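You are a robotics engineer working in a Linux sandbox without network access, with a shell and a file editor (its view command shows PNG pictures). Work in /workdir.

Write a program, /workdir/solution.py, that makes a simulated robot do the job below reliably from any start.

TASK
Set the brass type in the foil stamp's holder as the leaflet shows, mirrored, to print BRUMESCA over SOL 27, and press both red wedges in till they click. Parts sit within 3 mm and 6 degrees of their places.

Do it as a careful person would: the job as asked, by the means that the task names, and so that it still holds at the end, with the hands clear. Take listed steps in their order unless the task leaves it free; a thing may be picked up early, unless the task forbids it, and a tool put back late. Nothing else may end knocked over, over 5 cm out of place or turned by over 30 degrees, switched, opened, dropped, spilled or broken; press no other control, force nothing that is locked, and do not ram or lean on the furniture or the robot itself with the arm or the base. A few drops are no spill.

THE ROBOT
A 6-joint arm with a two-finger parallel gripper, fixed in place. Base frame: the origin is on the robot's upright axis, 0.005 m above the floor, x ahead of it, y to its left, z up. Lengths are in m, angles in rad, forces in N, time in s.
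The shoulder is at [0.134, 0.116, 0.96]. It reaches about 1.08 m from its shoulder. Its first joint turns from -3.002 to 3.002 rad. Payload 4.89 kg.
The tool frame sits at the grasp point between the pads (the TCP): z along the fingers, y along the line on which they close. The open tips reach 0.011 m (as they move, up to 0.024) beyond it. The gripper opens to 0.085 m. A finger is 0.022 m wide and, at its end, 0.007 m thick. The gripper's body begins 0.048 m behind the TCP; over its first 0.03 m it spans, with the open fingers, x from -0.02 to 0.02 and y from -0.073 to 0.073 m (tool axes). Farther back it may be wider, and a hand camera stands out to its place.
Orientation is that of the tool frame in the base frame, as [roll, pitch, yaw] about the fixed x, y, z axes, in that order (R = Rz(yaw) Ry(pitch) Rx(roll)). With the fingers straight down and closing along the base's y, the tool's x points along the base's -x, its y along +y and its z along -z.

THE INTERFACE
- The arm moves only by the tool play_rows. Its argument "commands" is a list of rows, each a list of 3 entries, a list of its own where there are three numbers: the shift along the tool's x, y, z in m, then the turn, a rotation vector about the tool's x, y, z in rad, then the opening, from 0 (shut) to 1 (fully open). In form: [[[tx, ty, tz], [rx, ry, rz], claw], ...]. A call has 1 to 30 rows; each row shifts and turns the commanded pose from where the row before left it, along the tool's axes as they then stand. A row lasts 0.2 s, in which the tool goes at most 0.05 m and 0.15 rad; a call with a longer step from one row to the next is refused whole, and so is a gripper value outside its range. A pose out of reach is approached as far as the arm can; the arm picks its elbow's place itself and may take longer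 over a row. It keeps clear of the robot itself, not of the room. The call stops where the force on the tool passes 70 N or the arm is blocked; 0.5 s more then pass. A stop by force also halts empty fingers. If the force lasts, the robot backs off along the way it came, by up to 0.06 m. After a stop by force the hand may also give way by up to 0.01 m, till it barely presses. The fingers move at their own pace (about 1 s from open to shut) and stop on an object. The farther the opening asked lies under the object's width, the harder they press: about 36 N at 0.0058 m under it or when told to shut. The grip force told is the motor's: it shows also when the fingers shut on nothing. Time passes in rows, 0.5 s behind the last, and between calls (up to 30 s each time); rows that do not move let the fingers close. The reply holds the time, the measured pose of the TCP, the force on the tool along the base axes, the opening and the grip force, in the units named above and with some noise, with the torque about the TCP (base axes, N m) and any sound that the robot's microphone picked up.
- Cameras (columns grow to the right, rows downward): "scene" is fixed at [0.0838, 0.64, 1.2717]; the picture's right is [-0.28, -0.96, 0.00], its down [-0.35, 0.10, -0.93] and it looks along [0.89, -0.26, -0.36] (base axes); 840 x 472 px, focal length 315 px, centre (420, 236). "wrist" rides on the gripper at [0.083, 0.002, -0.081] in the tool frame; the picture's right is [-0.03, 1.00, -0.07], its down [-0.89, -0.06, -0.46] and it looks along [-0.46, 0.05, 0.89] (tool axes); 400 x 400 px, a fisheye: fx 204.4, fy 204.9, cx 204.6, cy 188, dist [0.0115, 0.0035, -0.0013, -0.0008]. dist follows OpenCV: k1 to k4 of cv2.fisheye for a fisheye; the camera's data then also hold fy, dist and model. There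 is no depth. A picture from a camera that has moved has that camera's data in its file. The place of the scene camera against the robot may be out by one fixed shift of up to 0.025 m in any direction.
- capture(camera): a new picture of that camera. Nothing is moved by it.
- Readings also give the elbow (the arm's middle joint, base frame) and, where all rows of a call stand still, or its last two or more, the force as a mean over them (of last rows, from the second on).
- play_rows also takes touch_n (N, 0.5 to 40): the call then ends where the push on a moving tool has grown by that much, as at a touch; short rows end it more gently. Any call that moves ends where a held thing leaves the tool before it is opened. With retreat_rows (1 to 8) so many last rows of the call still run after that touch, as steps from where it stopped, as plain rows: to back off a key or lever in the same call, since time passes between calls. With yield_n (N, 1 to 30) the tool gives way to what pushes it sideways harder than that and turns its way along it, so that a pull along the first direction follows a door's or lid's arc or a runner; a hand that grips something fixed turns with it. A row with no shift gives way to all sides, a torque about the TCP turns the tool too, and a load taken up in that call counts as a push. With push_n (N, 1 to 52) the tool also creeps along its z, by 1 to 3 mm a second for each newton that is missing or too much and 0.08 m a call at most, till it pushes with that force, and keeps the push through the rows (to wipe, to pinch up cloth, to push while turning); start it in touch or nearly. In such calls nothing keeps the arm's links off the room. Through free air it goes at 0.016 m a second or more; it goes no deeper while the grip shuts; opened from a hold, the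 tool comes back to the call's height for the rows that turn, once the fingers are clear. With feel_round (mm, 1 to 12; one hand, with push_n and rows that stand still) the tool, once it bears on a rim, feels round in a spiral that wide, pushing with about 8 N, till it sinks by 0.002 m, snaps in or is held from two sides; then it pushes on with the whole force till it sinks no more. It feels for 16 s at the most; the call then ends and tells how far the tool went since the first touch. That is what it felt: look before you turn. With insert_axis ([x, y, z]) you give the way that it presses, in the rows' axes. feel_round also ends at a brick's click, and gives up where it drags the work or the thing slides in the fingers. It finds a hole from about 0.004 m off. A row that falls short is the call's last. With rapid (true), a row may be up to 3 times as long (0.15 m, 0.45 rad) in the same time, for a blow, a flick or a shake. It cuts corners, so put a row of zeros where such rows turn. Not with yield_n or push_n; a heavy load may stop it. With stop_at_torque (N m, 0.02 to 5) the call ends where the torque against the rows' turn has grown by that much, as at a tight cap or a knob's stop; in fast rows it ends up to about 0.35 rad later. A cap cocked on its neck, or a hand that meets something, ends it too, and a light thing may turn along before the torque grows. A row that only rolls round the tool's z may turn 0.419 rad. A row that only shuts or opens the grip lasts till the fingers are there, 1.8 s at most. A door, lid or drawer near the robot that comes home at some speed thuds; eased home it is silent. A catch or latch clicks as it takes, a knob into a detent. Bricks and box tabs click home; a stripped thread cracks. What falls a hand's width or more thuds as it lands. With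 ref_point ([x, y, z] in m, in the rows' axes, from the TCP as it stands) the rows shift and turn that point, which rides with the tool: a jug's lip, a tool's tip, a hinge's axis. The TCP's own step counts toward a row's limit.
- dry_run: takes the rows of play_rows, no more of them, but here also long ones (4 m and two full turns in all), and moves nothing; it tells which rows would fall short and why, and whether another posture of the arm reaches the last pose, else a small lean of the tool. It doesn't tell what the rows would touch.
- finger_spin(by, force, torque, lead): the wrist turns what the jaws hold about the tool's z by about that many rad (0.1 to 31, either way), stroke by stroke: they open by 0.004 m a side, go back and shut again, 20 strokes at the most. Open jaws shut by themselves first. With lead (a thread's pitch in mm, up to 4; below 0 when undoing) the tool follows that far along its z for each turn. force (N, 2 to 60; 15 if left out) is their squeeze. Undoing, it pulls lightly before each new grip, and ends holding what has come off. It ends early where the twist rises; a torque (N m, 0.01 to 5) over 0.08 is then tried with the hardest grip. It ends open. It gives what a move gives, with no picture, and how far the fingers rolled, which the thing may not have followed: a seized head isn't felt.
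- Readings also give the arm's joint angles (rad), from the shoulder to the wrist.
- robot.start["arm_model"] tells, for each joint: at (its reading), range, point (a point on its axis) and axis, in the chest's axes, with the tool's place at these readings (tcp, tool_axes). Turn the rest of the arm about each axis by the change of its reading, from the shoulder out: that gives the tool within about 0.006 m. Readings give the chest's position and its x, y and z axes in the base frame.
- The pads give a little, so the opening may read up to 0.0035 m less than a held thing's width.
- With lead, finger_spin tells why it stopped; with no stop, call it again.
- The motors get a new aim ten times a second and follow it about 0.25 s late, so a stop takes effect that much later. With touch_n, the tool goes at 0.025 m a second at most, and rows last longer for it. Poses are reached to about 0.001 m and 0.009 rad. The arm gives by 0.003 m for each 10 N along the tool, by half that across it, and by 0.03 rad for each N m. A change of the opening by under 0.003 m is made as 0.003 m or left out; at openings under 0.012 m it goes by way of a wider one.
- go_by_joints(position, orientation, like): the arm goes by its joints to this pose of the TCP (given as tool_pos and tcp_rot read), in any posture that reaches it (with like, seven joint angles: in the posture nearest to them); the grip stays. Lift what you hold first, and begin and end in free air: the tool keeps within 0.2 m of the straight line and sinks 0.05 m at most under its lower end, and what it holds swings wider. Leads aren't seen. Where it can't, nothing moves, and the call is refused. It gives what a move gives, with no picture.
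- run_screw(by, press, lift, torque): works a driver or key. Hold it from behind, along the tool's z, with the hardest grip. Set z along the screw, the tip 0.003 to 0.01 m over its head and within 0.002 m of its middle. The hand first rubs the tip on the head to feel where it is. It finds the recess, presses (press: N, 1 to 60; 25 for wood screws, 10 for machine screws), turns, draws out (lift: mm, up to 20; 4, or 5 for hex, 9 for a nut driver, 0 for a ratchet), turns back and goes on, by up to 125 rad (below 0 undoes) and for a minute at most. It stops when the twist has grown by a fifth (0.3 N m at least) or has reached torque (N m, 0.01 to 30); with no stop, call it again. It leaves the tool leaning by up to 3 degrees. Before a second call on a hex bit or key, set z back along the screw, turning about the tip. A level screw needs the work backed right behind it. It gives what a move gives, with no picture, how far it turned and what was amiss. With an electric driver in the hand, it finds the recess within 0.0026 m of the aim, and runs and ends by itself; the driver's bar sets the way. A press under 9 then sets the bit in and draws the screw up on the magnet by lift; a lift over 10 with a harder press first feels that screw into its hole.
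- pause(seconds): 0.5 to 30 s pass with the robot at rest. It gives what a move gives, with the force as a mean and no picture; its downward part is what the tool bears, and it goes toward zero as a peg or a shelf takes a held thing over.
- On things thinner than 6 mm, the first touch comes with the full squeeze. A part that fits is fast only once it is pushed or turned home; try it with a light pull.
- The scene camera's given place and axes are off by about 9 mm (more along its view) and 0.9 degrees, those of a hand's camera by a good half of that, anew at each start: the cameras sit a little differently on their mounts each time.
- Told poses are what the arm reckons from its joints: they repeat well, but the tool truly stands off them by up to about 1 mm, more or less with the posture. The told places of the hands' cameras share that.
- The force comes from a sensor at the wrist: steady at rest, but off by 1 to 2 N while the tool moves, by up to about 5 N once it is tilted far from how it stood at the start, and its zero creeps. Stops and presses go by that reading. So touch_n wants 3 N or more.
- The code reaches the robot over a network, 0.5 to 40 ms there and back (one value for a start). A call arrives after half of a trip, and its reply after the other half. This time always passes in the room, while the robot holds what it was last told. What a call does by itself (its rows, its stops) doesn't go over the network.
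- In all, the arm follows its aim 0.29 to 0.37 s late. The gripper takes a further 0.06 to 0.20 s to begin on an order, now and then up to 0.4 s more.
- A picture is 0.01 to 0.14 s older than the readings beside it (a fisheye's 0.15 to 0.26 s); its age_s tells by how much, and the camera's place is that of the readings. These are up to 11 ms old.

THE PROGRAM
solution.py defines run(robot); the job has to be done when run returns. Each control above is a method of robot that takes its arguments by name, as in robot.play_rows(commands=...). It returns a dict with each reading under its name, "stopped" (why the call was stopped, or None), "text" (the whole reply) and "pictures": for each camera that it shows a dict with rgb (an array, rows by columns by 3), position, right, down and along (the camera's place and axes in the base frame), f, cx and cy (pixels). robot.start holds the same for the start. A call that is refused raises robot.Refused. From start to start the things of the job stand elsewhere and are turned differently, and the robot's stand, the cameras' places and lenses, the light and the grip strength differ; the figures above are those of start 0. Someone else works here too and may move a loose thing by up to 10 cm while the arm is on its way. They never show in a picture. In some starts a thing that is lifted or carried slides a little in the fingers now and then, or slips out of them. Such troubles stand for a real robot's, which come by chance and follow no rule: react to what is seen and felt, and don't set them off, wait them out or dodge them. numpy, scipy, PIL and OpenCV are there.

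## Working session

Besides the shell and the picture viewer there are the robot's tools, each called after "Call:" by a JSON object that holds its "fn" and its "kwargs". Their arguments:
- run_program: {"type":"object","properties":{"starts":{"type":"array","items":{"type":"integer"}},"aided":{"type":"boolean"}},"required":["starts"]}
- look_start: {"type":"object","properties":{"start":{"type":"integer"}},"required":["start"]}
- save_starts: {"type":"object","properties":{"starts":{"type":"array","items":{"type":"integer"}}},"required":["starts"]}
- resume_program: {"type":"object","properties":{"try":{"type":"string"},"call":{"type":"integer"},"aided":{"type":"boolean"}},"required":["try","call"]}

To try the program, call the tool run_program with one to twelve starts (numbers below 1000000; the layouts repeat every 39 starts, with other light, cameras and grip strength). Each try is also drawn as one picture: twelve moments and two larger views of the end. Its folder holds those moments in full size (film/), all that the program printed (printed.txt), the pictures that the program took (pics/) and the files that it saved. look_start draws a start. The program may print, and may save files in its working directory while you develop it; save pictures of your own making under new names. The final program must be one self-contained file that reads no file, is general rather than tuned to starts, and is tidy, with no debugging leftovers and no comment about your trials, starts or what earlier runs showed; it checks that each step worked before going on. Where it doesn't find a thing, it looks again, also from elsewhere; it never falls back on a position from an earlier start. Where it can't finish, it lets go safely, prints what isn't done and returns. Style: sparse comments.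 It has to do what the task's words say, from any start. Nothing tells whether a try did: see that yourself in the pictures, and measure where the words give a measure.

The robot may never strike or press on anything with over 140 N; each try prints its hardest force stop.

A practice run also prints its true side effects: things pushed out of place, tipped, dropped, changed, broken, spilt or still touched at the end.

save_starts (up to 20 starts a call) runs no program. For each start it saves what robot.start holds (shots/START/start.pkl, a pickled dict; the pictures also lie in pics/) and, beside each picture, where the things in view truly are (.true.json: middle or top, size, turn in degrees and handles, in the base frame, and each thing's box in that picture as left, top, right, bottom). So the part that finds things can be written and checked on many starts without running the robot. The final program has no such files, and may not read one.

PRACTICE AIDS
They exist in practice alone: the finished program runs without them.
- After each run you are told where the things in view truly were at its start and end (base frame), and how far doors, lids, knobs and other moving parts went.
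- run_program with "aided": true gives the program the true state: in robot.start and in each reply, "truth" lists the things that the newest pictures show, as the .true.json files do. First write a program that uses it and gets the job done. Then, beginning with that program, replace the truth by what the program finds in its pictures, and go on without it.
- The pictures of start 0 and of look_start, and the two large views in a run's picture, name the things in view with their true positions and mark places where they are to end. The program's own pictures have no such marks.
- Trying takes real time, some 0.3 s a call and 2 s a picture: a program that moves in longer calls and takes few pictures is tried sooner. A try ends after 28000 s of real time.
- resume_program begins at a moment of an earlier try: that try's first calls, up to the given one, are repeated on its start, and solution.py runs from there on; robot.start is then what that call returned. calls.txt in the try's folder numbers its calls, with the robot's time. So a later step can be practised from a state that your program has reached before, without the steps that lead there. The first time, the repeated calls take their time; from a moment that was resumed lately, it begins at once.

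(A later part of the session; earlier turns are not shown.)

```bash
cd /workdir && ls dev && wc -l dev/p[0-9]*.py && cat dev/p7_bench.py
```

```text
base0.py
build.sh
collect.py
devlog.py
ed.py
exp1.py
exp2.py
exp3.py
exp4.py
exp5.py
exp6.py
exp7.py
feas.py
fin.py
find0.py
fitgeom.py
gather.py
glyphs0.py
holders.pkl
lay.py
layouts.pkl
ld.py
leaf.pkl
lib.py
mc.py
mcplot.py
mkres.sh
p0_head.py
p1_arm.py
p2_cam.py
p3_holder.py
p4_type.py
p5_solid.py
p6_survey.py
p7_bench.py
p8_plan.py
p9_job.py
prof.py
shapefit.pkl
shapefit.py
shapes.pkl
shapes.py
state.py
sum.sh
util.py
wedgefit.py
   10 dev/p0_head.py
  151 dev/p1_arm.py
  162 dev/p2_cam.py
  166 dev/p3_holder.py
  107 dev/p4_type.py
   72 dev/p5_solid.py
   80 dev/p6_survey.py
  236 dev/p7_bench.py
  155 dev/p8_plan.py
  499 dev/p9_job.py
 1638 total
# In the holder's frame: the room that the heated last and its leads take up, and the bench's top.
EQUIPMENT = np.array([((0.402, 0.061, -1), (1, 1, 0.08)), ((0.408, 0.082, -1), (1, 1, 0.185)),
                      ((0.383, -0.135, -1), (1, -0.016, 0.015))])
WORK_AREA = ((-0.448, -0.218), (0.45, 0.33))
CARRY = 0.085


class Part:
    """A patch of brass or red on the bench; sort and axes are known once it has been inspected."""

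    def __init__(self, colour, p, view):
        self.colour, self.p, self.view = colour, p, view
        self.sort = self.R = self.readings = None
        self.askew = False
        self.failures = self.moves = 0


def box_distance(q, boxes):
    return outside(np.maximum(boxes[:, 0] - q[:, None], q[:, None] - boxes[:, 1])).min(axis=1)


def outside(excess):
    return norm(np.maximum(excess, 0), axis=-1) + np.minimum(excess.max(axis=-1), 0)


@lru_cache(maxsize=None)
def hand_balls(opening):
    """Balls (middle and radius, in the tool frame) that cover the fingers, the gripper's body and the camera."""
    half, tip = opening / 2, tip_reach(opening)
    balls = [(0, 0, -0.09, 0.043), (0, 0, -0.13, 0.048), (0, 0, -0.18, 0.05), (0.08, 0, -0.09, 0.036)]
    for x, y in product((-1, 1), repeat=2):
        outer_link = np.linspace((0.008, half + 0.026, tip - 0.049, 0.007), (0.008, 0.056 + 0.1 * opening, -0.078, 0.01), 5)
        inner_link = np.linspace((0.013, half + 0.008, tip - 0.045, 0.007), (0.013, 0.016, -0.065, 0.007), 3)
        pad = [(across, half + side * (0.007 + 0.14 * back), tip - back, 0)
               for across, back, side in product((0.004, 0.011), (0, 0.012, 0.025, 0.038), (0, 1))]
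        balls.append(np.vstack([outer_link, inner_link, pad]) * [x, y, 1, 1])
    return np.vstack(balls)


def coarseness(view, p):
    d = view.eye - p
    return norm(d) ** 2 / max(d[2], 1e-3)


class Bench:
    """What lies where around the holder, and how much room that leaves for the arm."""

    def __init__(self, arm, holder, leaflet):
        self.arm, self.holder, self.leaflet = arm, holder, leaflet
        self.level, self.axes = holder[2], turn(2, holder[3])
        self.marks = [self.point(MARK - half, y, 0.01) for y, half in CHANNELS]
        self.loose, self.set = [], []
        self.setbacks = 0

    def local(self, points):
        return into_frame(self.holder, points)

    def point(self, x, y, z):
        return from_frame(self.holder, [x, y, z])

    def furniture_distance(self, points):
        x, y, z = into_frame(self.leaflet, points).T
        width, depth, height = LEAFLET_SIZE
        front = z * np.sin(LEAFLET_LEAN) - y * np.cos(LEAFLET_LEAN)
        leaflet = outside(np.column_stack([abs(x) - width / 2, front, y - depth, z - height]))
        return np.minimum(leaflet - 0.001, box_distance(self.local(points), EQUIPMENT))

    def holder_distance(self, q):
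        boxes = [((-x, -y, -1), (x, y, z)) for x, y, z in (PLATE, (*EAR[:2], 0.009))]
        boxes += [((-half - END_RAIL, y - RAIL_OUTER, -1), (half + END_RAIL, y + RAIL_OUTER, RAIL_TOP)) for y, half in CHANNELS]
        boxes += [self.local(part.p) + np.outer([-1, 1], [0.008, 0.01, 0.012]) for part in self.set]
        return box_distance(q, np.array(boxes))

    def beside_holder(self, p):
        """How far a point lies outside the holder's outline."""
        return np.minimum(*(outside(abs(self.local(p)[..., :2]) - size[:2]) for size in (PLATE, EAR)))

    def parts_distance(self, q, but):
        others = self.local(np.array([part.p for part in self.loose if part is not but] + [-UP]))
        d = q[:, None] - others
        return outside(np.dstack([norm(d[..., :2], axis=2) - 0.013, d[..., 2] - 0.012])).min(axis=1)

    def gap(self, p, R, opening, but=None):
        """The least room around the arm at a pose; -1 out of reach."""
        if not self.arm.reaches(p, R):
            return -1.0
        balls = hand_balls(round(opening, 3))
        links = self.arm.links(p, R)
        points = np.vstack([p + balls[:, :3] @ R.T, links])
        q = self.local(points)
        room = np.min([q[:, 2], self.furniture_distance(points), self.holder_distance(q), self.parts_distance(q, but)], axis=0)
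        return float(np.min(room - np.append(balls[:, 3], [0.06] * len(links))))

    def route(self, goal, but=None):
        """Poses from where the arm is to a goal, drawn back and up as far as the way needs."""
        arm = self.arm
        opening = max(arm.opening, arm.width)
        retreats = ((0, 0), (0.02, 0.01), (0.06, 0.01), (0.12, 0.02), (0.06, 0.1), (0.2, 0.04), (0.3, 0.08))
        ends = (arm.aim_p, arm.aim_R), goal
        stops = {(k, i): (p + self.axes @ [0, -np.clip(self.local(p)[1] + 0.15, 0, back), up], R)
                 for k, (p, R) in enumerate(ends) for i, (back, up) in enumerate(retreats)}
        front = self.point(0, -0.13, 0.13)
        roll = np.mean([arm.posture(*end)[5] for end in ends])
        stops["front"] = front, pointing(arm.posture(front, pointing(0))[0] + np.pi + roll)

        @lru_cache(maxsize=None)
        def leg_room(a, b):
            return min(self.gap(*pose, opening, but) for pose in arm.path(stops[b], stops[a], step=0.015))

        wanted = max(min(0.008, *(self.gap(*end, opening, but) - 0.001 for end in ends)), 0)
        best = (-0.004, None)
        for via, i, j in sorted(product((0, 1), *[range(len(retreats))] * 2), key=lambda way: sum(way) + 3 * way[0]):
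            way = list(dict.fromkeys([(0, 0), (0, i), *["front"] * via, (1, j), (1, 0)]))
            room = min(map(leg_room, way, way[1:]))
            if room > best[0]:
                best = room, [pose for a, b in zip(way, way[1:]) for pose in arm.path(stops[b], stops[a])]
            if room >= wanted:
                break
        if best[1] is None:
            raise Trouble("there is no free way for the arm")
        return best[1]

    def vantage(self, target, offset):
        """Places near target + offset for the camera, each with the tool's axes; handiest first."""
        arm, options = self.arm, []
        home = (arm.shoulder - target) * [1, 1, 0]
        facing = arm.posture(target, pointing(0))[0] + np.pi
        roll = arm.posture(arm.aim_p, arm.aim_R)[5]
        for nearer, aside, higher in product((0, 0.025, 0.05, 0.09, 0.14), (0, 0.04, -0.04, 0.09, -0.09), (0, 0.02, 0.05)):
            eye = target + offset + nearer * home / norm(home) + self.axes @ [aside, 0, higher]
            if self.in_sight(eye, target):
                for lean, yaw in product((0, 0.3, 0.55, -0.25), np.append(np.linspace(-2.9, 2.9, 15), roll)):
                    cost = 30 * (nearer + abs(aside)) + 20 * higher + abs(lean) + 0.12 * abs(yaw - roll) + 0.05 * abs(yaw)
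                    options.append((cost, eye, facing + yaw, lean))
        return ((eye, pointing(yaw, lean)) for _, eye, yaw, lean in sorted(options, key=lambda option: option[0]))

    def free_spots(self, part):
        """Places on the bench with room to take a part anew, best first."""
        q = grid(np.array([-0.04, -0.06, 0.01]), np.eye(3), 34, 13, 0.015).reshape(-1, 3)
        spots = from_frame(self.holder, q * [1, 1, 0])
        room = np.minimum(self.holder_distance(q), self.parts_distance(q, part))
        out = norm((spots - self.arm.shoulder)[:, :2], axis=1)
        cost = norm(spots - part.p, axis=1) + 1.3 * norm(q, axis=1) - 15 * np.minimum(room, 0.05)
        chosen = []
        for i in np.argsort(cost + 0.06 * max(part.moves - 1, 0) * np.random.default_rng(part.moves).random(len(q))):
            if room[i] > 0.03 and 0.48 < out[i] < 0.86 and all(norm(spots[i] - s) > 0.04 for s in chosen):
                chosen.append(spots[i])
        return chosen[:12]

    def in_sight(self, eye, p):
        room = self.furniture_distance(np.linspace(p, eye, 25))
        return room.min() >= np.clip(0.8 * room[0], 0.004, 0.014)

    def shows(self, view, p):
        q, eye = self.local(p), self.local(view.eye)
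        behind = (eye + (q - eye) * eye[2] / (eye[2] - q[2]))[:2]
        if coarseness(view, p) > 0.55 or np.any(behind < WORK_AREA[0]) or np.any(behind > WORK_AREA[1]):
            return False
        return self.in_sight(view.eye, p) and view.sample(view.grey, grid(p, np.eye(3), 5, 5, 0.007))[1].all()

    def cover(self, view, solids, margin):
        """The pixels that known solids take up."""
        mask = np.zeros(view.clear.shape, np.uint8)
        for sort, p, R in solids:
            if coarseness(view, p) < 1.2:
                polygon = [np.int32(np.round(outline(view, sort, p, R)))]
                cv2.polylines(cv2.fillPoly(mask, polygon, 1), polygon, True, 1, 2 * margin)
        return mask > 0

    def single_out(self, view, part):
        """Keeps the set type and the part's neighbours out of what is judged in a view."""
        others = self.set + [other for other in self.loose if 0.017 < norm(other.p - part.p) < 0.07]
        solids = [(other.sort, other.p, other.R) if other.sort else (SLUG, other.p, turn(2, heading(other.p - part.p)))
                  for other in others]
        view.free = view.clear & ~self.cover(view, solids, 3)
        return view

    def patches(self, view, colour):
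        """The middles of the patches of a colour that may be loose parts."""
        free = view.free
        if colour == "red":
            free = free & ~self.cover(view, [(BLANK, mark, self.axes) for mark in self.marks], 2)
        mask = view.masks[colour] * free.repeat(2, axis=0).repeat(2, axis=1)
        count, labels, stats, _ = cv2.connectedComponentsWithStats(mask)
        for label in np.flatnonzero((stats[:, 4] > 60) & (stats[:, 4] < 30000) & (np.arange(count) > 0)):
            patch = (labels == label).astype(np.uint8)
            uv = cv2.findNonZero(patch)[:, 0].astype(np.float32) / 2
            pixel = norm(view.on_level(*uv.mean(axis=0).astype(int), self.level + 0.012) - view.eye) / view.camera.f[0]
            thickness = cv2.distanceTransform(patch, cv2.DIST_L2, 3).max() * pixel
            if not 0.5e-4 < len(uv) * pixel ** 2 / 4 < 25e-4 or (colour == "red" and thickness < 0.007):
                continue
            if view.plain[cv2.dilate(patch, np.ones((17, 17))) > cv2.dilate(patch, np.ones((9, 9)))].mean() < 0.35:
                continue
            along = uv @ np.linalg.eigh(np.cov(uv.T))[1][:, 1]
            for piece in np.array_split(uv[np.argsort(along)], max(1, int(np.ptp(along) * pixel / 0.021))):
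                p = view.on_level(*np.int32(cv2.minEnclosingCircle(piece)[0]), self.level + 0.012)
                if min(cv2.minAreaRect(piece)[1]) * pixel > 0.008 and self.shows(view, p):
                    yield p

    def carve(self, groups, part):
        """The largest ball near a part that is clear of the holder and of its colour in all views: radius and middle."""
        layer = grid(np.array([*part.p[:2], self.level]), np.eye(3), 51, 51, 0.0015).reshape(-1, 3)
        layer = layer[(self.beside_holder(layer) < 0.005) | (norm((layer - part.p)[:, :2], axis=1) < 0.01)]
        places = layer + np.arange(0.008, 0.052, 0.0015)[:, None, None] * UP
        radius = np.where([self.holder_distance(self.local(layer)) < 0.0065 for layer in places], 0, np.inf)
        for views in groups:
            least = np.full(radius.shape, np.inf)
            for view in views:
                depth, seen = view.sample(view.solids[part.colour], places)
                least[seen] = np.minimum(least, depth * norm(places - view.eye, axis=2) / view.camera.f[0])[seen]
            radius = np.minimum(radius, np.nan_to_num(least, posinf=0))
        # Of several parts in a row, the one at the line's open end comes first.
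        best = np.argmax(radius - 0.25 * self.local(places)[..., 0] + (radius > 0.65 * radius.max()))
        return radius.flat[best], places.reshape(-1, 3)[best]

    def forget(self, part, around=0.0):
        self.loose = [other for other in self.loose if other is not part
                      and (other.colour != part.colour or norm((other.p - part.p)[:2]) >= around)]

    def update(self, view, held=None):
        def gone(part):
            depth = view.sample(view.solids[part.colour], part.p[None, None])[0][0, 0]
            return part is not held and depth * norm(view.eye - part.p) < -0.6 and self.shows(view, part.p)

        view.free = view.clear & ~self.cover(view, [(part.sort, part.p, part.R) for part in self.set], 3)
        self.loose = [part for part in self.loose if not gone(part)]
        for colour in ("brass", "red"):
            for p in self.patches(view, colour):
                if held and norm(view.pixels(p) - view.pixels(held.p)) < 40:
                    continue
                twins = [part for part in self.loose if part.colour == colour and norm((part.p - p)[:2]) < 0.015]
                if not twins:
                    self.loose.append(Part(colour, p, view))
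                elif twins[0].sort is None and coarseness(view, p) < 1.1 * coarseness(twins[0].view, p):
                    twins[0].p, twins[0].view, twins[0].readings = p, view, None
                    self.loose = [part for part in self.loose if part not in twins[1:]]
```

```bash
cd /workdir && cat dev/p9_job.py
```

```text
LINES = ([*"BRUMESCA", WEDGE], [*"SOL", BLANK, *"27", WEDGE])
PITCH = 0.0162
SLOTS = [(sort, np.array([((len(line) - 1) / 2 - i) * PITCH, y, PLATE[2] + rest_height(sort, np.eye(3))]))
         for line, (y, _) in zip(LINES, CHANNELS) for i, sort in enumerate(line)]
LOOKING = 0.04


def may_be(part, sort):
    return part.sort == sort or (part.sort == SLUG and (sort != BLANK or part.askew))


def toppled(sort, R):
    return sort == SLUG and abs(R[2, 2]) < 0.5


class Searcher:
    """Moves the camera over the bench and works out what lies there."""

    def __init__(self, rig):
        self.rig, self.arm = rig, rig.arm
        self.bench = Bench(rig.arm, rig.holder, rig.leaflet)
        self.held = self.hold = self.held_width = None

    def travel(self, p, R, rest=0):
        poses = self.bench.route((p, R), self.held)
        if self.arm.play(poses + poses[-1:] * rest):
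            raise Trouble("it has slipped out of the fingers" if self.held and not self.holding() else "the arm was stopped")

    def holding(self):
        return self.held is not None and self.arm.width > max(self.held_width - 0.0055, 0.006)

    def follow_held(self):
        self.held.p, self.held.R = self.arm.p + self.arm.R @ self.hold[0], self.arm.R @ self.hold[1]

    def look(self, p, R):
        self.travel(p, R, rest=2)
        view = self.rig.picture()
        if self.held:
            self.follow_held()
        self.bench.update(view, self.held)
        return view

    def look_at(self, target, offset):
        camera, bench = self.rig.camera, self.bench
        self.arm.opening = LOOKING
        clear = camera.clear_of_hand(LOOKING, 0.003)
        around = grid(target, np.eye(3), 3, 3, 0.022).reshape(-1, 3)
        for eye, R in bench.vantage(target, offset):
            p = eye - R @ camera.place
            p[2] = max(p[2], bench.level + 0.068)
            in_view = map_coordinates(clear, camera.pixels((around - p) @ R).T[::-1], order=0).all()
            if in_view and bench.gap(p, R, LOOKING) > 0.008:
                return self.look(p, R)
        return None

    def look_down(self, target, attempt=0):
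        return self.look_at(target, turn(2, 2.4 * attempt) @ [0.03 * (attempt > 0), 0, 0.13])

    def survey(self, y, height):
        """Looks along the bench's front, and into the corners on both sides of the leaflet."""
        bench = self.bench
        middle = bench.local(bench.leaflet[:3])[0] / 2
        for place in ((middle + 0.31, y + 0.2), (0.29, y), (0.1, y), (-0.1, y), (-0.3, y), (middle - 0.32, y + 0.2)):
            self.look_at(bench.point(*place, 0.012), bench.axes @ [0, -0.05, height])

    def likeness(self, part, sort):
        """How promising a patch looks as a part of this sort."""
        if part.sort:
            score = 1.0 if may_be(part, sort) else (0.28 - 0.02 * part.moves) * (part.sort in (BLANK, SLUG))
        elif sort == WEDGE:
            score = 0.8
        else:
            if part.readings is None:
                part.readings = read_face(part.view, part.p + FIELD * UP, shifts=10)
            best = part.readings[0][0]
            score = max([2 * r[0] - best for r in part.readings if r[3] == sort] + [min(1.15 - best, 0.55)])
        return score - 0.1 * norm(self.bench.local(part.p)) - 0.08 * min(part.failures, 6)

    def inspect(self, part):
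        """Looks at a part from close by to find its sort and pose."""
        bench, failures = self.bench, part.failures
        part.sort, part.askew, part.failures = None, False, failures + 1
        top = self.look_down(part.p, failures)
        if top is None:
            return
        beside = bench.beside_holder(part.p)
        if beside > 0.005 and not self.read_type(part, top) and part in bench.loose:
            self.read_shape(part, top)
        if part.sort is None and part in bench.loose and (beside < 0.008 + 0.008 * failures or failures > 1):
            self.read_askew(part, top)
        if part.sort:
            part.failures = failures
            bench.forget(part, 0.014)
            bench.loose.append(part)

    def read_type(self, part, top):
        if part.colour == "brass":
            face = np.array([*part.p[:2], self.bench.level + rest_height(SLUG, np.eye(3)) + FIELD])
            score, middle, R, sort = read_face(top, face, shifts=10)[0]
            if score > 0.78:
                part.sort, part.p, part.R = sort, middle - FIELD * UP, R
        return part.sort

    def side_views(self, p, yaw):
        """Slanting views from both ends of a heading, the robot's end first."""
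        side = turn(2, yaw)[:, 0]
        side = side * np.sign(side @ (self.arm.shoulder - p))
        for offset in (0.12 * side, -0.12 * side, turn(2, 0.6) @ side * 0.1):
            view = self.look_at(p, offset + 0.13 * UP)
            if view is not None:
                yield view

    def read_shape(self, part, top):
        bench, sorts = self.bench, [WEDGE] if part.colour == "red" else [BLANK, SLUG]
        p, yaw = square_up(bench.single_out(top, part), sorts[0], np.array([*part.p[:2], bench.level + 0.009]))
        poses = resting_poses(sorts, p, yaw, bench.level)
        fits = [[fit_solid(top, *pose) for pose in poses]]
        for quarter in (0, np.pi / 2):
            tries = []
            for view in self.side_views(p, yaw + quarter):
                bench.single_out(view, part)
                tries.append([fit_solid(view, *pose) for pose in poses])
                if min(fit[0] for fit in tries[-1]) < 0.5:
                    break
            fits += sorted(tries, key=lambda row: min(fit[0] for fit in row))[:1]
        misfits, middles = (np.array([[fit[k] for fit in row] for row in fits]) for k in (0, 1))
        weights = np.maximum(misfits.min(axis=1), 0.3) ** -2
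        scatter = norm(middles - np.average(middles, axis=0, weights=weights), axis=2)
        costs = np.average(misfits + 200 * np.minimum(scatter, 0.004), axis=0, weights=weights)
        order = np.argsort(costs)
        good = [row[order[0]] for row in fits if row[order[0]][0] < 0.65 + 0.1 * (part.failures > 1)]
        if len(good) >= 2 and all(norm(fit[1] - good[0][1]) < 0.005 for fit in good):
            part.sort, (_, part.p, part.R) = poses[order[0]][0], good[0]
        rivals = [fits[0][i] for i in order if toppled(poses[i][0], poses[i][2]) and costs[i] < costs.min() + 0.36]
        if toppled(part.sort, part.R):
            self.find_face(part, part.p, part.R)
        elif rivals and rivals[0][0] < (1.2 if part.sort else 0.75):
            self.find_face(part, *rivals[0][1:])

    def find_face(self, part, p, R):
        """Looks at the ends of what may be a toppled slug: it has its letter at one, and the other is plain."""
        bench, middle, axis = self.bench, p - 0.00075 * R[:, 2], R[:, 2]
        contrast = {}
        for view in self.side_views(middle, heading(axis)):
            end = int(np.sign((view.eye - middle) @ axis))
            face = grid(middle + end * 0.01125 * axis, R, 9, 11, 0.001)
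            sight_lines = bench.local(np.linspace(face, view.eye, 60)).reshape(-1, 3)
            free = view.sample(np.float32(bench.single_out(view, part).free), face)[0].mean()
            if free > 0.9 and bench.holder_distance(sight_lines).min() > 0.001:
                contrast[end] = np.log(view.sample(view.grey, face)[0] + 10).std()
            if len(contrast) == 2 or (toppled(part.sort, part.R) and contrast.get(end, 1) < 0.08):
                break
        if contrast.get(-1, 0.1) > contrast.get(1, 0.1):
            p, R = 2 * middle - p, R @ turn(0, np.pi)
        if toppled(part.sort, part.R) or max(contrast.values(), default=0) > 0.15:
            part.sort, part.p, part.R = SLUG, p, R

    def read_askew(self, part, top):
        """The rough place of a part that lies on or against the holder: where all views leave room for one."""
        bench = self.bench
        groups = [[top]] + [list(islice(self.side_views(part.p, bench.holder[3] + yaw), 2)) for yaw in (0, np.pi / 2)]
        radius, p = bench.carve(groups, part)
        if radius < 0.004:
            bench.forget(part)
        else:
            part.sort, shape = (WEDGE, WEDGE) if part.colour == "red" else (SLUG, BLANK)
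            part.p, part.R, part.askew = p, turn(2, square_up(top, shape, p)[1]), True

    def find(self, sort):
        """The next part to handle for a sort: one of that sort, or a toppled slug that may be."""
        for looks, least, sweep in ((3, 0.45, None), (8, 0.3, (0.04, 0.19)), (12, 0.2, (-0.06, 0.18)), (25, -1, (-0.12, 0.22))):
            if sweep:
                self.survey(*sweep)
            tried = []
            for _ in range(looks):
                parts = [part for part in self.bench.loose if part.colour == colour_of(sort) and part not in tried]
                part = max(parts, key=lambda part: self.likeness(part, sort), default=None)
                if part is None or self.likeness(part, sort) < least:
                    break
                tried.append(part)
                self.inspect(part)
                if may_be(part, sort):
                    return part
                if least < 0.3 and part.sort in (BLANK, SLUG) and part.moves < 3:
                    # The blank and a slug on its face look alike until they are laid over.
                    part.sort, part.R = SLUG, part.R @ turn(0, np.pi * (part.R[2, 2] > 0.5))
                    part.p[2] = self.bench.level + rest_height(SLUG, part.R)
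                    return part
        raise Missing("it is not to be seen")


class Setter(Searcher):
    """Fills the slots in their order and locks each line."""

    def __init__(self, rig):
        super().__init__(rig)
        self.locked = self.clicks_before = 0

    def track(self, view, part, turning=True):
        """Where a part is now, given about where it should be; None if it is not there."""
        if part.sort in STROKES:
            score, middle, _ = fit_face(view, part.sort, part.p + FIELD * part.R[:, 2], part.R)
            if score > 0.7:
                return middle - FIELD * part.R[:, 2]
        else:
            misfit, p, _ = fit_solid(view, part.sort, part.p, part.R, turning)
            if misfit < 0.7:
                return p
        errors, seen = outline_errors(view, part.sort, part.p, part.R)
        return part.p if np.sum(seen & (abs(errors) < 2.5)) >= 0.35 * seen.sum() else None

    def rise(self):
        return self.arm.go(above(self.bench, self.arm.aim_p), step=0.015)

    def sight(self, part, p, R):
        """Goes above a pose and checks that the part is still there; returns how far off it seems."""
        view = self.look(above(self.bench, p), R)
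        middle = part.p if part.askew else self.track(self.bench.single_out(view, part), part)
        if middle is not None and norm(middle - part.p) < 0.004:
            return middle - part.p
        # Glare can hide a part from this one pose, so a second attempt goes by the closer look alone.
        if not part.failures:
            raise Trouble("it is no longer where it was seen")
        return np.zeros(3)

    def take(self, part, grasp):
        arm = self.arm
        arm.opening = grasp.opening
        goal = grasp.p + 0.5 * self.sight(part, grasp.p, grasp.R) - 0.5 * ROOM * part.askew * UP
        resting = arm.force
        for _ in range(3):
            met = arm.reach(goal, grasp.R, step=0.003, touch_n=6 + 5 * min(part.failures, 2))
            if not met or norm(arm.force - resting) > 3:
                break
        if met:
            if arm.p[2] > goal[2] + 0.004:
                raise Trouble("the fingers met something on the way down")
            arm.shift(0.001 * UP)
        middle, axes = hold_of(part, grasp)
        self.hold = middle + (goal - arm.p) @ grasp.R * [1, 0, 1], axes
        arm.grip(0.0 if grasp.rough else grasp.width - 0.007, rest=1)
        if arm.width < 0.008 or not (grasp.rough or -0.004 < arm.width - grasp.width < 0.003):
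            arm.grip(grasp.opening)
            raise Trouble("the fingers did not close on it squarely")
        self.held, self.held_width = part, arm.width
        if self.rise() or not self.holding():
            raise Trouble("it did not lift")

    def release(self, slack):
        self.follow_held()
        self.arm.grip(self.arm.width + slack, rest=1)
        self.held = None
        self.rise()

    def lay_aside(self, R=None):
        """Stands the held part on a free spot, with the tool tilted like R."""
        arm, bench, part = self.arm, self.bench, self.held
        opening = arm.width + SLACK
        for _ in range(3):
            goal = landing(bench, part, self.hold, levelled(arm.aim_R) if R is None else R, opening, bench.free_spots(part))
            if goal is None:
                break
            p, R = goal
            self.look(above(bench, p), R)
            if bench.gap(p, R, opening, part) > 0:
                if not arm.reach(p + 0.01 * UP, R, step=0.004, touch_n=6):
                    arm.shift(-0.022 * UP, step=0.0015, touch_n=4)
                self.release(SLACK)
                part.p[2] = bench.level + 0.011
                return
        raise Trouble("there is no room to put it down")

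    def holder_in(self, view):
        pose, agreement = fit_holder(view, self.bench.holder, firm=(300, 300, 3e4, 100))
        return pose if agreement > 0.4 and norm(pose[:2] - self.bench.holder[:2]) < 0.004 else self.bench.holder

    def insert(self, place):
        """Lowers the held part into the channel a little short of its place and slides it up to the line."""
        arm, bench, part = self.arm, self.bench, self.held
        along, across = bench.axes.T[:2]
        R = bench.axes @ self.hold[1].T
        run_in = 0.0006 if part.sort == WEDGE else 0.004
        view = self.look(above(bench, bench.point(*place) - run_in * along - R @ self.hold[0]), R)
        p = self.track(view, part, turning=False)
        if p is None or abs((p - part.p) @ along) > 0.0028 or not self.holding():
            raise Trouble("it has slid in the fingers")
        seat = from_frame(self.holder_in(view), place) - R @ self.hold[0] - 0.5 * along * ((p - part.p) @ along)
        for back, aside in ((0, 0), (0, 0.0009), (0, -0.0009), (0.0015, 0), (0.0015, 0.0018), (0.0015, -0.0018)):
            entry = seat - (run_in + back) * along + aside * across
            arm.reach(entry + 0.012 * UP, R, step=0.004, touch_n=7)
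            arm.reach(entry - 0.009 * UP, R, step=0.0016, touch_n=7)
            if arm.p[2] - seat[2] < (0.0045 if part.sort == WEDGE else 0.003):
                break
        else:
            raise Trouble("it does not go into the channel")
        if part.sort != WEDGE:
            arm.shift(0.0012 * UP)
            arm.shift(along * ((seat - arm.p) @ along + 0.0007), step=0.0016, touch_n=4)
        self.release(0.008)

    def sits(self, view, index):
        """Whether a view shows the right part, the right way round, in a slot."""
        sort, place = SLOTS[index]
        holder = self.holder_in(view)
        p, axes = from_frame(holder, place), turn(2, holder[3])
        if sort in STROKES:
            score, middle, R, read = read_face(view, p + FIELD * UP, shifts=5)[0]
            good, middle = score > 0.7 and read == sort, middle - FIELD * UP
        elif index < max(len(self.bench.set) - 1, self.locked):
            return view.sample(view.depths[colour_of(sort)], grid(p + 0.009 * UP, axes, 3, 3, 0.003))[0].mean() > 0
        else:
            others = [(part.sort, part.p, part.R) for i, part in enumerate(self.bench.set) if i != index]
            view.free = view.clear & ~self.bench.cover(view, others, 3)
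            score, middle, R = fit_solid(view, sort, p, axes)
            good = score < 0.9
        facing = R[:, 0] @ axes[:, 0]
        return good and norm(middle - p) < 0.0026 and (abs(facing) if sort in REVERSIBLE else facing) > np.cos(0.1)

    def confirm(self, index):
        views = (self.look_down(self.bench.point(*SLOTS[index][1]), attempt) for attempt in range(3))
        return any(view is not None and self.sits(view, index) for view in views)

    def proofread(self):
        """Checks what is set; in the open line, the parts from the first wrong one on count as loose again."""
        bench = self.bench
        indices = [i for i in range(len(bench.set)) if i < self.locked or SLOTS[i][0] != WEDGE]
        view = self.look_down(np.mean([bench.set[i].p for i in indices], axis=0)) if indices else None
        for index in indices:
            if not (view is not None and self.sits(view, index) or self.confirm(index)):
                if index >= self.locked:
                    self.unset(index)
                    return False
                # Locked type cannot move, so something lies on it.
                bench.loose += [Part(colour, bench.set[index].p, bench.set[index].view) for colour in ("brass", "red")]
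        return True

    def unset(self, index):
        self.bench.loose += self.bench.set[index:]
        del self.bench.set[index:]

    def press(self):
        """Presses the line's wedge with the shut fingers till it clicks."""
        arm, bench = self.arm, self.bench
        head = bench.set[-1].p - SET_BACK * bench.axes[:, 0] + (0.012 + tip_reach(0)) * UP
        R = min((pointing(bench.holder[3] + yaw) for yaw in (0, np.pi)), key=lambda R: abs(arm.posture(head, R)[5]))
        arm.opening = 0.0
        self.travel(above(bench, head), R, rest=4)
        arm.reach(head - 0.008 * UP, R, step=0.002, touch_n=4)
        if abs(arm.p[2] - head[2]) < 0.005:
            for force in (15, 28, 40, 52):
                if arm.clicks == self.clicks_before:
                    arm.play([(arm.aim_p, arm.aim_R)] * 8, push_n=force)
        arm.shift(0.04 * UP, step=0.015)
        self.rise()
        if arm.clicks == self.clicks_before:
            self.unset(len(bench.set) - 1)
            raise Trouble("it did not click")
        self.locked = len(bench.set)

    def drag(self, part, p, R, way):
        """Draws a part over the bench under the fingertips."""
        arm = self.arm
        arm.opening = 0.0
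        self.sight(part, p, R)
        if arm.reach(p - 0.006 * UP, R, step=0.002, touch_n=4) and arm.p[2] < p[2] + 0.005:
            arm.shift(-0.002 * UP, rest=2)
            arm.shift(way, step=0.003, touch_n=12)
            part.p = part.p + (arm.p - p) * [1, 1, 0]
        self.rise()

    def move(self, part):
        """Stands a part up or takes it to a free spot; one that is hard to grasp is drawn out first."""
        plan = plan_move(self.bench, part, ROOM)
        awkward = plan is None or part.failures > 2
        pull = plan_drag(self.bench, part) if awkward and not part.askew and part.moves % 3 < 2 else None
        if pull:
            self.drag(part, *pull)
        else:
            plan = plan or plan_move(self.bench, part, -0.004)
            if plan is None:
                part.moves += 1
                raise Trouble("the hand cannot get at it")
            self.take(part, plan[0])
            self.lay_aside(plan[1])
        part.moves += 1

    def clear_holder(self):
        """Takes one stray part off the holder; False if there is none."""
        bench = self.bench
        strays = [part for part in bench.loose if bench.beside_holder(part.p) < -0.005 and part.failures < 4]
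        for part in sorted(strays, key=lambda part: bench.local(part.p)[0]):
            if part in bench.loose:
                self.inspect(part)
            if part in bench.loose and part.askew:
                part.failures += 1
                self.move(part)
                part.failures = 0
                return True
        return False

    def fill_slot(self):
        """Sets the next part, or brings it a step nearer to being set."""
        bench, index = self.bench, len(self.bench.set)
        sort, place = SLOTS[index]
        part = self.find(sort)
        grasp = setting_grasp(bench, part) if part.sort == sort and part.failures < 2 else None
        try:
            self.take(part, grasp) if grasp else self.move(part)
        except Trouble:
            part.failures += 1
            raise
        part.failures = 0
        if grasp:
            self.clicks_before = self.arm.clicks
            self.insert(place)
            if self.arm.clicks == self.clicks_before and not self.confirm(index):
                raise Trouble("it does not sit in its place")
            part.p, part.R = bench.point(*place), bench.axes
            bench.set.append(part)
            bench.forget(part, 0.014)

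    def recover(self):
        """Gets the hand up and empty after a setback."""
        arm, bench = self.arm, self.bench
        if self.held and not self.holding():
            self.follow_held()
            lost, self.held = self.held, None
            bench.forget(lost)
            if lost.colour == "red":
                # A wedge that has fallen onto a red mark would pass for the mark.
                bench.loose += [Part("red", mark, lost.view) for mark in bench.marks[self.locked > 0:]
                                if norm((mark - lost.p)[:2]) < 0.08]
            self.rise()
            self.look_at(np.array([*lost.p[:2], bench.level]), 0.2 * UP)
        elif arm.p[2] < bench.level + 0.066:
            self.rise()
        if self.held:
            self.lay_aside()

    def work(self):
        steps, reason, unsettled = Counter(), "it cannot be brought into its place", False
        while self.locked < len(SLOTS):
            index = len(self.bench.set)
            steps[index] += 1
            if steps[index] > 24:
                raise Trouble(reason)
            try:
                if unsettled:
                    self.recover()
                    self.proofread()
                    unsettled = False
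                elif index > self.locked and SLOTS[index - 1][0] == WEDGE:
                    if self.proofread():
                        self.press()
                elif not self.clear_holder():
                    self.fill_slot()
            except (Trouble, self.rig.robot.Refused) as trouble:
                reason, unsettled = str(trouble), True
                self.bench.setbacks += 1
                print(f"{SLOTS[min(index, len(SLOTS) - 1)][0]}: {reason}")
                steps[index] += 4 * isinstance(trouble, Missing)

    def final_check(self):
        """Reads both locked lines once more."""
        view = self.look_at(self.bench.point(0, 0, 0.02), 0.14 * UP)
        wrong = [sort for index, (sort, _) in enumerate(SLOTS)
                 if sort != WEDGE and not (view is not None and self.sits(view, index) or self.confirm(index))]
        if wrong:
            raise Trouble(f"{', '.join(wrong)} cannot be read in the locked lines")

    def put_down(self):
        """Empties the hand on a free spot or, failing that, on whatever is under it."""
        try:
            self.recover()
        except (Trouble, self.rig.robot.Refused):
            if self.holding():
                self.arm.shift((self.bench.level + 0.02 - self.arm.p[2]) * UP, step=0.002, touch_n=4)
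                self.release(SLACK)


def run(robot):
    rig, setter = Rig(robot), None
    try:
        views = rig.locate()
        setter = Setter(rig)
        for view in views:
            setter.bench.update(view)
        setter.survey(-0.02, 0.21)
        setter.work()
        setter.final_check()
        print("Both lines are set and locked.")
    except (Trouble, robot.Refused) as trouble:
        done, locked = (len(setter.bench.set), setter.locked) if setter else (0, 0)
        print(f"Not done: {trouble}.")
        print("Still to set:", ", ".join(sort for sort, _ in SLOTS[done:]) or "nothing")
        print("Wedges still to press:", sum(sort == WEDGE for sort, _ in SLOTS[locked:]))
        if setter:
            setter.put_down()
    rig.arm.shift(0.08 * UP, rest=1)
```

```bash
cd /workdir && cat dev/p0_head.py dev/p1_arm.py dev/p6_survey.py; ls -d tries/031* 2>/dev/null || ls | head -30
```

```text
"""Sets the brass type BRUMESCA / SOL 27 in the foil stamp's holder and locks both lines with their wedges."""
from collections import Counter
from functools import cached_property, lru_cache
from itertools import islice, product

import cv2
import numpy as np
from numpy.linalg import norm
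from scipy.ndimage import binary_fill_holes, map_coordinates
from scipy.spatial.transform import Rotation
UP = np.array([0.0, 0.0, 1.0])
FULL_OPEN = 0.085


class Trouble(Exception):
    pass


class Missing(Trouble):
    pass


def turn(axis, angle):
    R, i, j = np.eye(3), (axis + 1) % 3, (axis + 2) % 3
    R[i, i] = R[j, j] = np.cos(angle)
    R[i, j], R[j, i] = -np.sin(angle), np.sin(angle)
    return R


def spin(vector):
    return Rotation.from_rotvec(vector).as_matrix()


def rotvec(R):
    return Rotation.from_matrix(R).as_rotvec()


def wrap(angle):
    return (angle + np.pi) % (2 * np.pi) - np.pi


def heading(v):
    return np.arctan2(v[1], v[0])


def pointing(yaw, lean=0.0):
    """Fingers down, the camera's side towards yaw; a positive lean raises the camera."""
    return turn(2, yaw) @ np.diag([1.0, -1.0, -1.0]) @ turn(1, lean)


def tip_reach(opening):
    return np.interp(opening, [0, 0.02, 0.04, 0.06, 0.085], [0.0236, 0.0232, 0.0215, 0.018, 0.011])


class Arm:
    """Keeps the commanded pose (aim) beside the measured one and turns goals into rows."""

    def __init__(self, robot):
        self.robot = robot
        start = robot.start
        model = start["arm_model"]
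        point, axis = np.array(model["point"]), np.array(model["axis"])
        self.shoulder = np.array(start["chest position"]) + point[0]
        self.offset = (point[6] - point[0]) @ axis[1]
        self.span = sum(norm(np.cross(point[b] - point[a], axis[1])) for a, b in ((1, 3), (3, 4)))
        self.wrist_link = abs((point[6] - point[4]) @ axis[5])
        self.hand_link = abs((np.array(model["tcp"]) - point[5]) @ axis[6])
        self.clicks = 0
        self.read(start)
        self.opening = min(self.width, FULL_OPEN)
        self.aim_p, self.aim_R = self.p, self.R

    def read(self, reply):
        self.reply = reply
        self.p = np.array(reply["tool_pos"])
        self.R = Rotation.from_euler("xyz", reply["tcp_rot"]).as_matrix()
        self.force = np.array(reply["force"])
        self.width = reply["grip_width"]
        self.clicks += any(sound in str(reply.get("heard")) for sound in ("snap", "click"))

    def posture(self, p, R):
        """Base turn, the wrist's distance out, TCP height, and the three wrist angles."""
        c = p - self.hand_link * R[:, 2] - self.shoulder
        out = np.sqrt(max(c[0] ** 2 + c[1] ** 2 - self.offset ** 2, 1e-6))
        base = heading(c) - np.arctan2(self.offset, out)
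        M = turn(2, -base) @ R * [-1, 1, -1]
        pitch, side, roll = np.arctan2(M[0, 2], M[2, 2]), -np.arcsin(np.clip(M[1, 2], -1, 1)), np.arctan2(M[1, 0], M[1, 1])
        return np.array([base, out - self.wrist_link * np.cos(pitch), p[2], pitch, side, roll])

    def pose(self, posture):
        base, out, height, pitch, side, roll = posture
        R = turn(2, base) @ turn(1, pitch) @ turn(0, side) @ turn(2, roll) * [-1, 1, -1]
        p = self.shoulder + turn(2, base) @ [out + self.wrist_link * np.cos(pitch), self.offset, 0]
        p = p + self.hand_link * R[:, 2]
        return np.array([p[0], p[1], height]), R

    def reaches(self, p, R):
        _, out, _, pitch, side, roll = self.posture(p, R)
        rise = p[2] - self.hand_link * R[2, 2] + self.wrist_link * np.sin(pitch) - self.shoulder[2]
        return 0.16 < np.hypot(out, rise) < self.span - 0.005 and abs(roll) < 2.95 and abs(side) < 1.25

    def links(self, p, R):
        """Points along the wrist and the forearm."""
        base, _, _, pitch, _, _ = self.posture(p, R)
        outer = p - self.hand_link * R[:, 2]
        inner = outer - self.wrist_link * (turn(2, base) @ turn(1, pitch))[:, 0]
        forearm = inner - self.offset * turn(2, base)[:, 1]
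        return np.array([outer, inner, (inner + forearm) / 2, forearm, 0.85 * forearm + 0.15 * self.shoulder])

    def path(self, goal, start=None, step=0.04):
        a = self.posture(*(start or (self.aim_p, self.aim_R)))
        b = self.posture(*goal)
        probe = [self.pose(a + (b - a) * t) for t in np.linspace(0, 1, 7)]
        rows = 6 * max(max(norm(q[0] - p[0]) / step, norm(rotvec(p[1].T @ q[1])) / 0.135)
                       for p, q in zip(probe, probe[1:]))
        n = max(1, int(np.ceil(rows - 1e-6)))
        return [self.pose(a + (b - a) * (i + 1) / n) for i in range(n)]

    def play(self, poses, **options):
        """Follows the poses; True if the arm was stopped or fell short."""
        for first in range(0, len(poses), 30):
            chain = [(self.aim_p, self.aim_R)] + poses[first:first + 30]
            rows = [[(Ra.T @ (pb - pa)).tolist(), rotvec(Ra.T @ Rb).tolist(), float(self.opening / FULL_OPEN)]
                    for (pa, Ra), (pb, Rb) in zip(chain, chain[1:])]
            self.read(self.robot.play_rows(commands=rows, **options))
            self.aim_p, self.aim_R = chain[-1]
            if self.reply["stopped"]:
                self.aim_p, self.aim_R = self.stop_pose(chain)
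                return True
            if "out of reach" in self.reply["text"] and norm(self.p - self.aim_p) > 0.004:
                self.aim_p, self.aim_R = self.p, self.R
                return True
        if "push_n" in options or norm(self.p - self.aim_p) > 0.006 or norm(rotvec(self.R.T @ self.aim_R)) > 0.04:
            self.aim_p, self.aim_R = self.p, self.R
        return False

    def stop_pose(self, chain):
        if "row's line" not in self.reply["stopped"]:
            return self.p, self.R
        options = []
        for (pa, Ra), (pb, Rb) in zip(chain, chain[1:]):
            t = np.clip((self.p - pa) @ (pb - pa) / (norm(pb - pa) ** 2 + 1e-12), 0, 1)
            options.append((pa + t * (pb - pa), Ra @ spin(t * rotvec(Ra.T @ Rb))))
        return min(options, key=lambda o: norm(o[0] - self.p) + 0.1 * norm(rotvec(o[1].T @ self.R)))

    def go(self, p, R=None, step=0.04, rest=0, **options):
        goal = (np.array(p, float), self.aim_R if R is None else R)
        return self.play(self.path(goal, step=step) + [goal] * rest, **options)

    def shift(self, by, **options):
        return self.go(self.aim_p + by, **options)

    def reach(self, p, R=None, **options):
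        """Goes to a pose nearby, allowing for how far the tool now stands off its aim."""
        self.aim_p = self.p + np.clip(0.3 * (self.aim_p - self.p), -0.0003, 0.0003)
        self.aim_R = self.aim_R @ spin(0.3 * rotvec(self.aim_R.T @ self.R))
        return self.go(p, R, **options)

    def grip(self, opening, rest=0):
        self.opening = opening
        self.play([(self.aim_p, self.aim_R)] * (1 + rest))
BENCH_GUESS = 0.74


class Rig:
    """The arm with its hand camera, and the holder as they have found it."""

    def __init__(self, robot):
        self.robot, self.arm = robot, Arm(robot)
        self.camera = Camera(robot.start["pictures"]["wrist"], self.arm.p, self.arm.R)
        self.holder = self.leaflet = None

    def picture(self):
        rgb = self.robot.capture(camera="wrist")["pictures"]["wrist"]["rgb"]
        return View(self.camera, rgb, self.arm.p, self.arm.R, self.arm.width)

    def view_from(self, p, R):
        self.arm.go(p, R, rest=1)
        return self.picture()

    def polar(self, bearing, distance, height):
        return self.arm.shoulder * [1, 1, 0] + turn(2, bearing) @ [distance, 0, height]

    def find_holder(self, swivel):
        ahead = heading(self.arm.p - self.arm.shoulder)
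        for bearings in (ahead + np.array([0, 0.5, -0.5]), np.linspace(-0.7, 1.6, 6), np.linspace(1.4, -0.5, 5)):
            guesses = []
            for bearing in np.clip(bearings + swivel, -0.95, 1.75):
                view = self.view_from(self.polar(bearing, 0.62, BENCH_GUESS + 0.28), pointing(bearing + np.pi, -0.3))
                score, pose = match_holder(view, self.polar(bearing, 0.72, BENCH_GUESS), 0.8,
                                           bearing + np.radians(np.arange(-150, 20, 4)), 0.003)
                pose, agreement = fit_holder(view, pose)
                guesses.append((score + agreement, pose))
            for _, pose in sorted(guesses, key=lambda g: -g[0])[:2]:
                bearing = np.clip(heading(pose[:3] - self.arm.shoulder), -0.95, 1.75)
                view = self.view_from(self.polar(bearing, 0.66, BENCH_GUESS + 0.24), pointing(bearing + np.pi, -0.25))
                score, pose = match_holder(view, np.array([*pose[:2], BENCH_GUESS]), 0.36,
                                           pose[3] + np.radians(np.arange(-8, 9, 2)), 0.002)
                pose, agreement = fit_holder(view, pose)
                if score > 0.5 and agreement > 0.5:
                    return pose
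        raise Trouble("the holder is not to be seen")

    def feel_bench(self, pose):
        """The bench's height, from a light touch on the holder's plate."""
        arm = self.arm
        arm.opening = 0.0
        arm.go(from_frame(pose, [0.081, CHANNELS[1][0], 0.065]), pointing(pose[3] - np.pi / 2), rest=4)
        touched = arm.shift(-0.05 * UP, step=0.0015, touch_n=4)
        height = arm.p[2] - tip_reach(0) - PLATE[2]
        arm.shift(0.05 * UP)
        if not touched or abs(height - pose[2]) > 0.015:
            raise Trouble("the holder's plate is not where it was seen")
        return height

    def locate(self):
        """Finds the holder and the leaflet and calibrates the camera on them; returns the views taken."""
        for swivel in (0, 0.3, -0.3):
            self.camera.correct(np.zeros(6))
            try:
                return self.measure(self.find_holder(swivel / 2), swivel)
            except Trouble as trouble:
                print(trouble)
        raise Trouble("the holder and the leaflet could not be located")

    def measure(self, pose, swivel):
        views, poses = [], []
        for yaw, height in ((0, 0.13), (-1.57, 0.1), (-0.8, 0.08), (1.57, 0.1), (0.8, 0.08), (0, 0.07)):
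            R = pointing(pose[3] - np.pi / 2 + np.clip(yaw + swivel, -1.57, 1.57))
            views.append(self.view_from(pose[:3] + height * UP - 0.02 * R[:, 0], R))
            guess = match_holder(views[-1], pose[:3], 0.3, [pose[3]], 0.0015)[1]
            poses.append(fit_holder(views[-1], guess, (6, 4, 3, 2))[0])
            pose = poses[0]
        pose, _ = calibrate(views, poses, np.median([p[2] for p in poses]))
        self.holder, misfit = calibrate(views, [pose] * len(views), self.feel_bench(pose))
        if misfit > 0.6:
            raise Trouble("the views of the holder do not agree")
        self.leaflet, contrast = find_leaflet(views, self.holder)
        if contrast < 0.2:
            raise Trouble("the leaflet is not to be seen")
        return views
__pycache__
dev
pics
py
runs
shots
solution.py
start0
view
```

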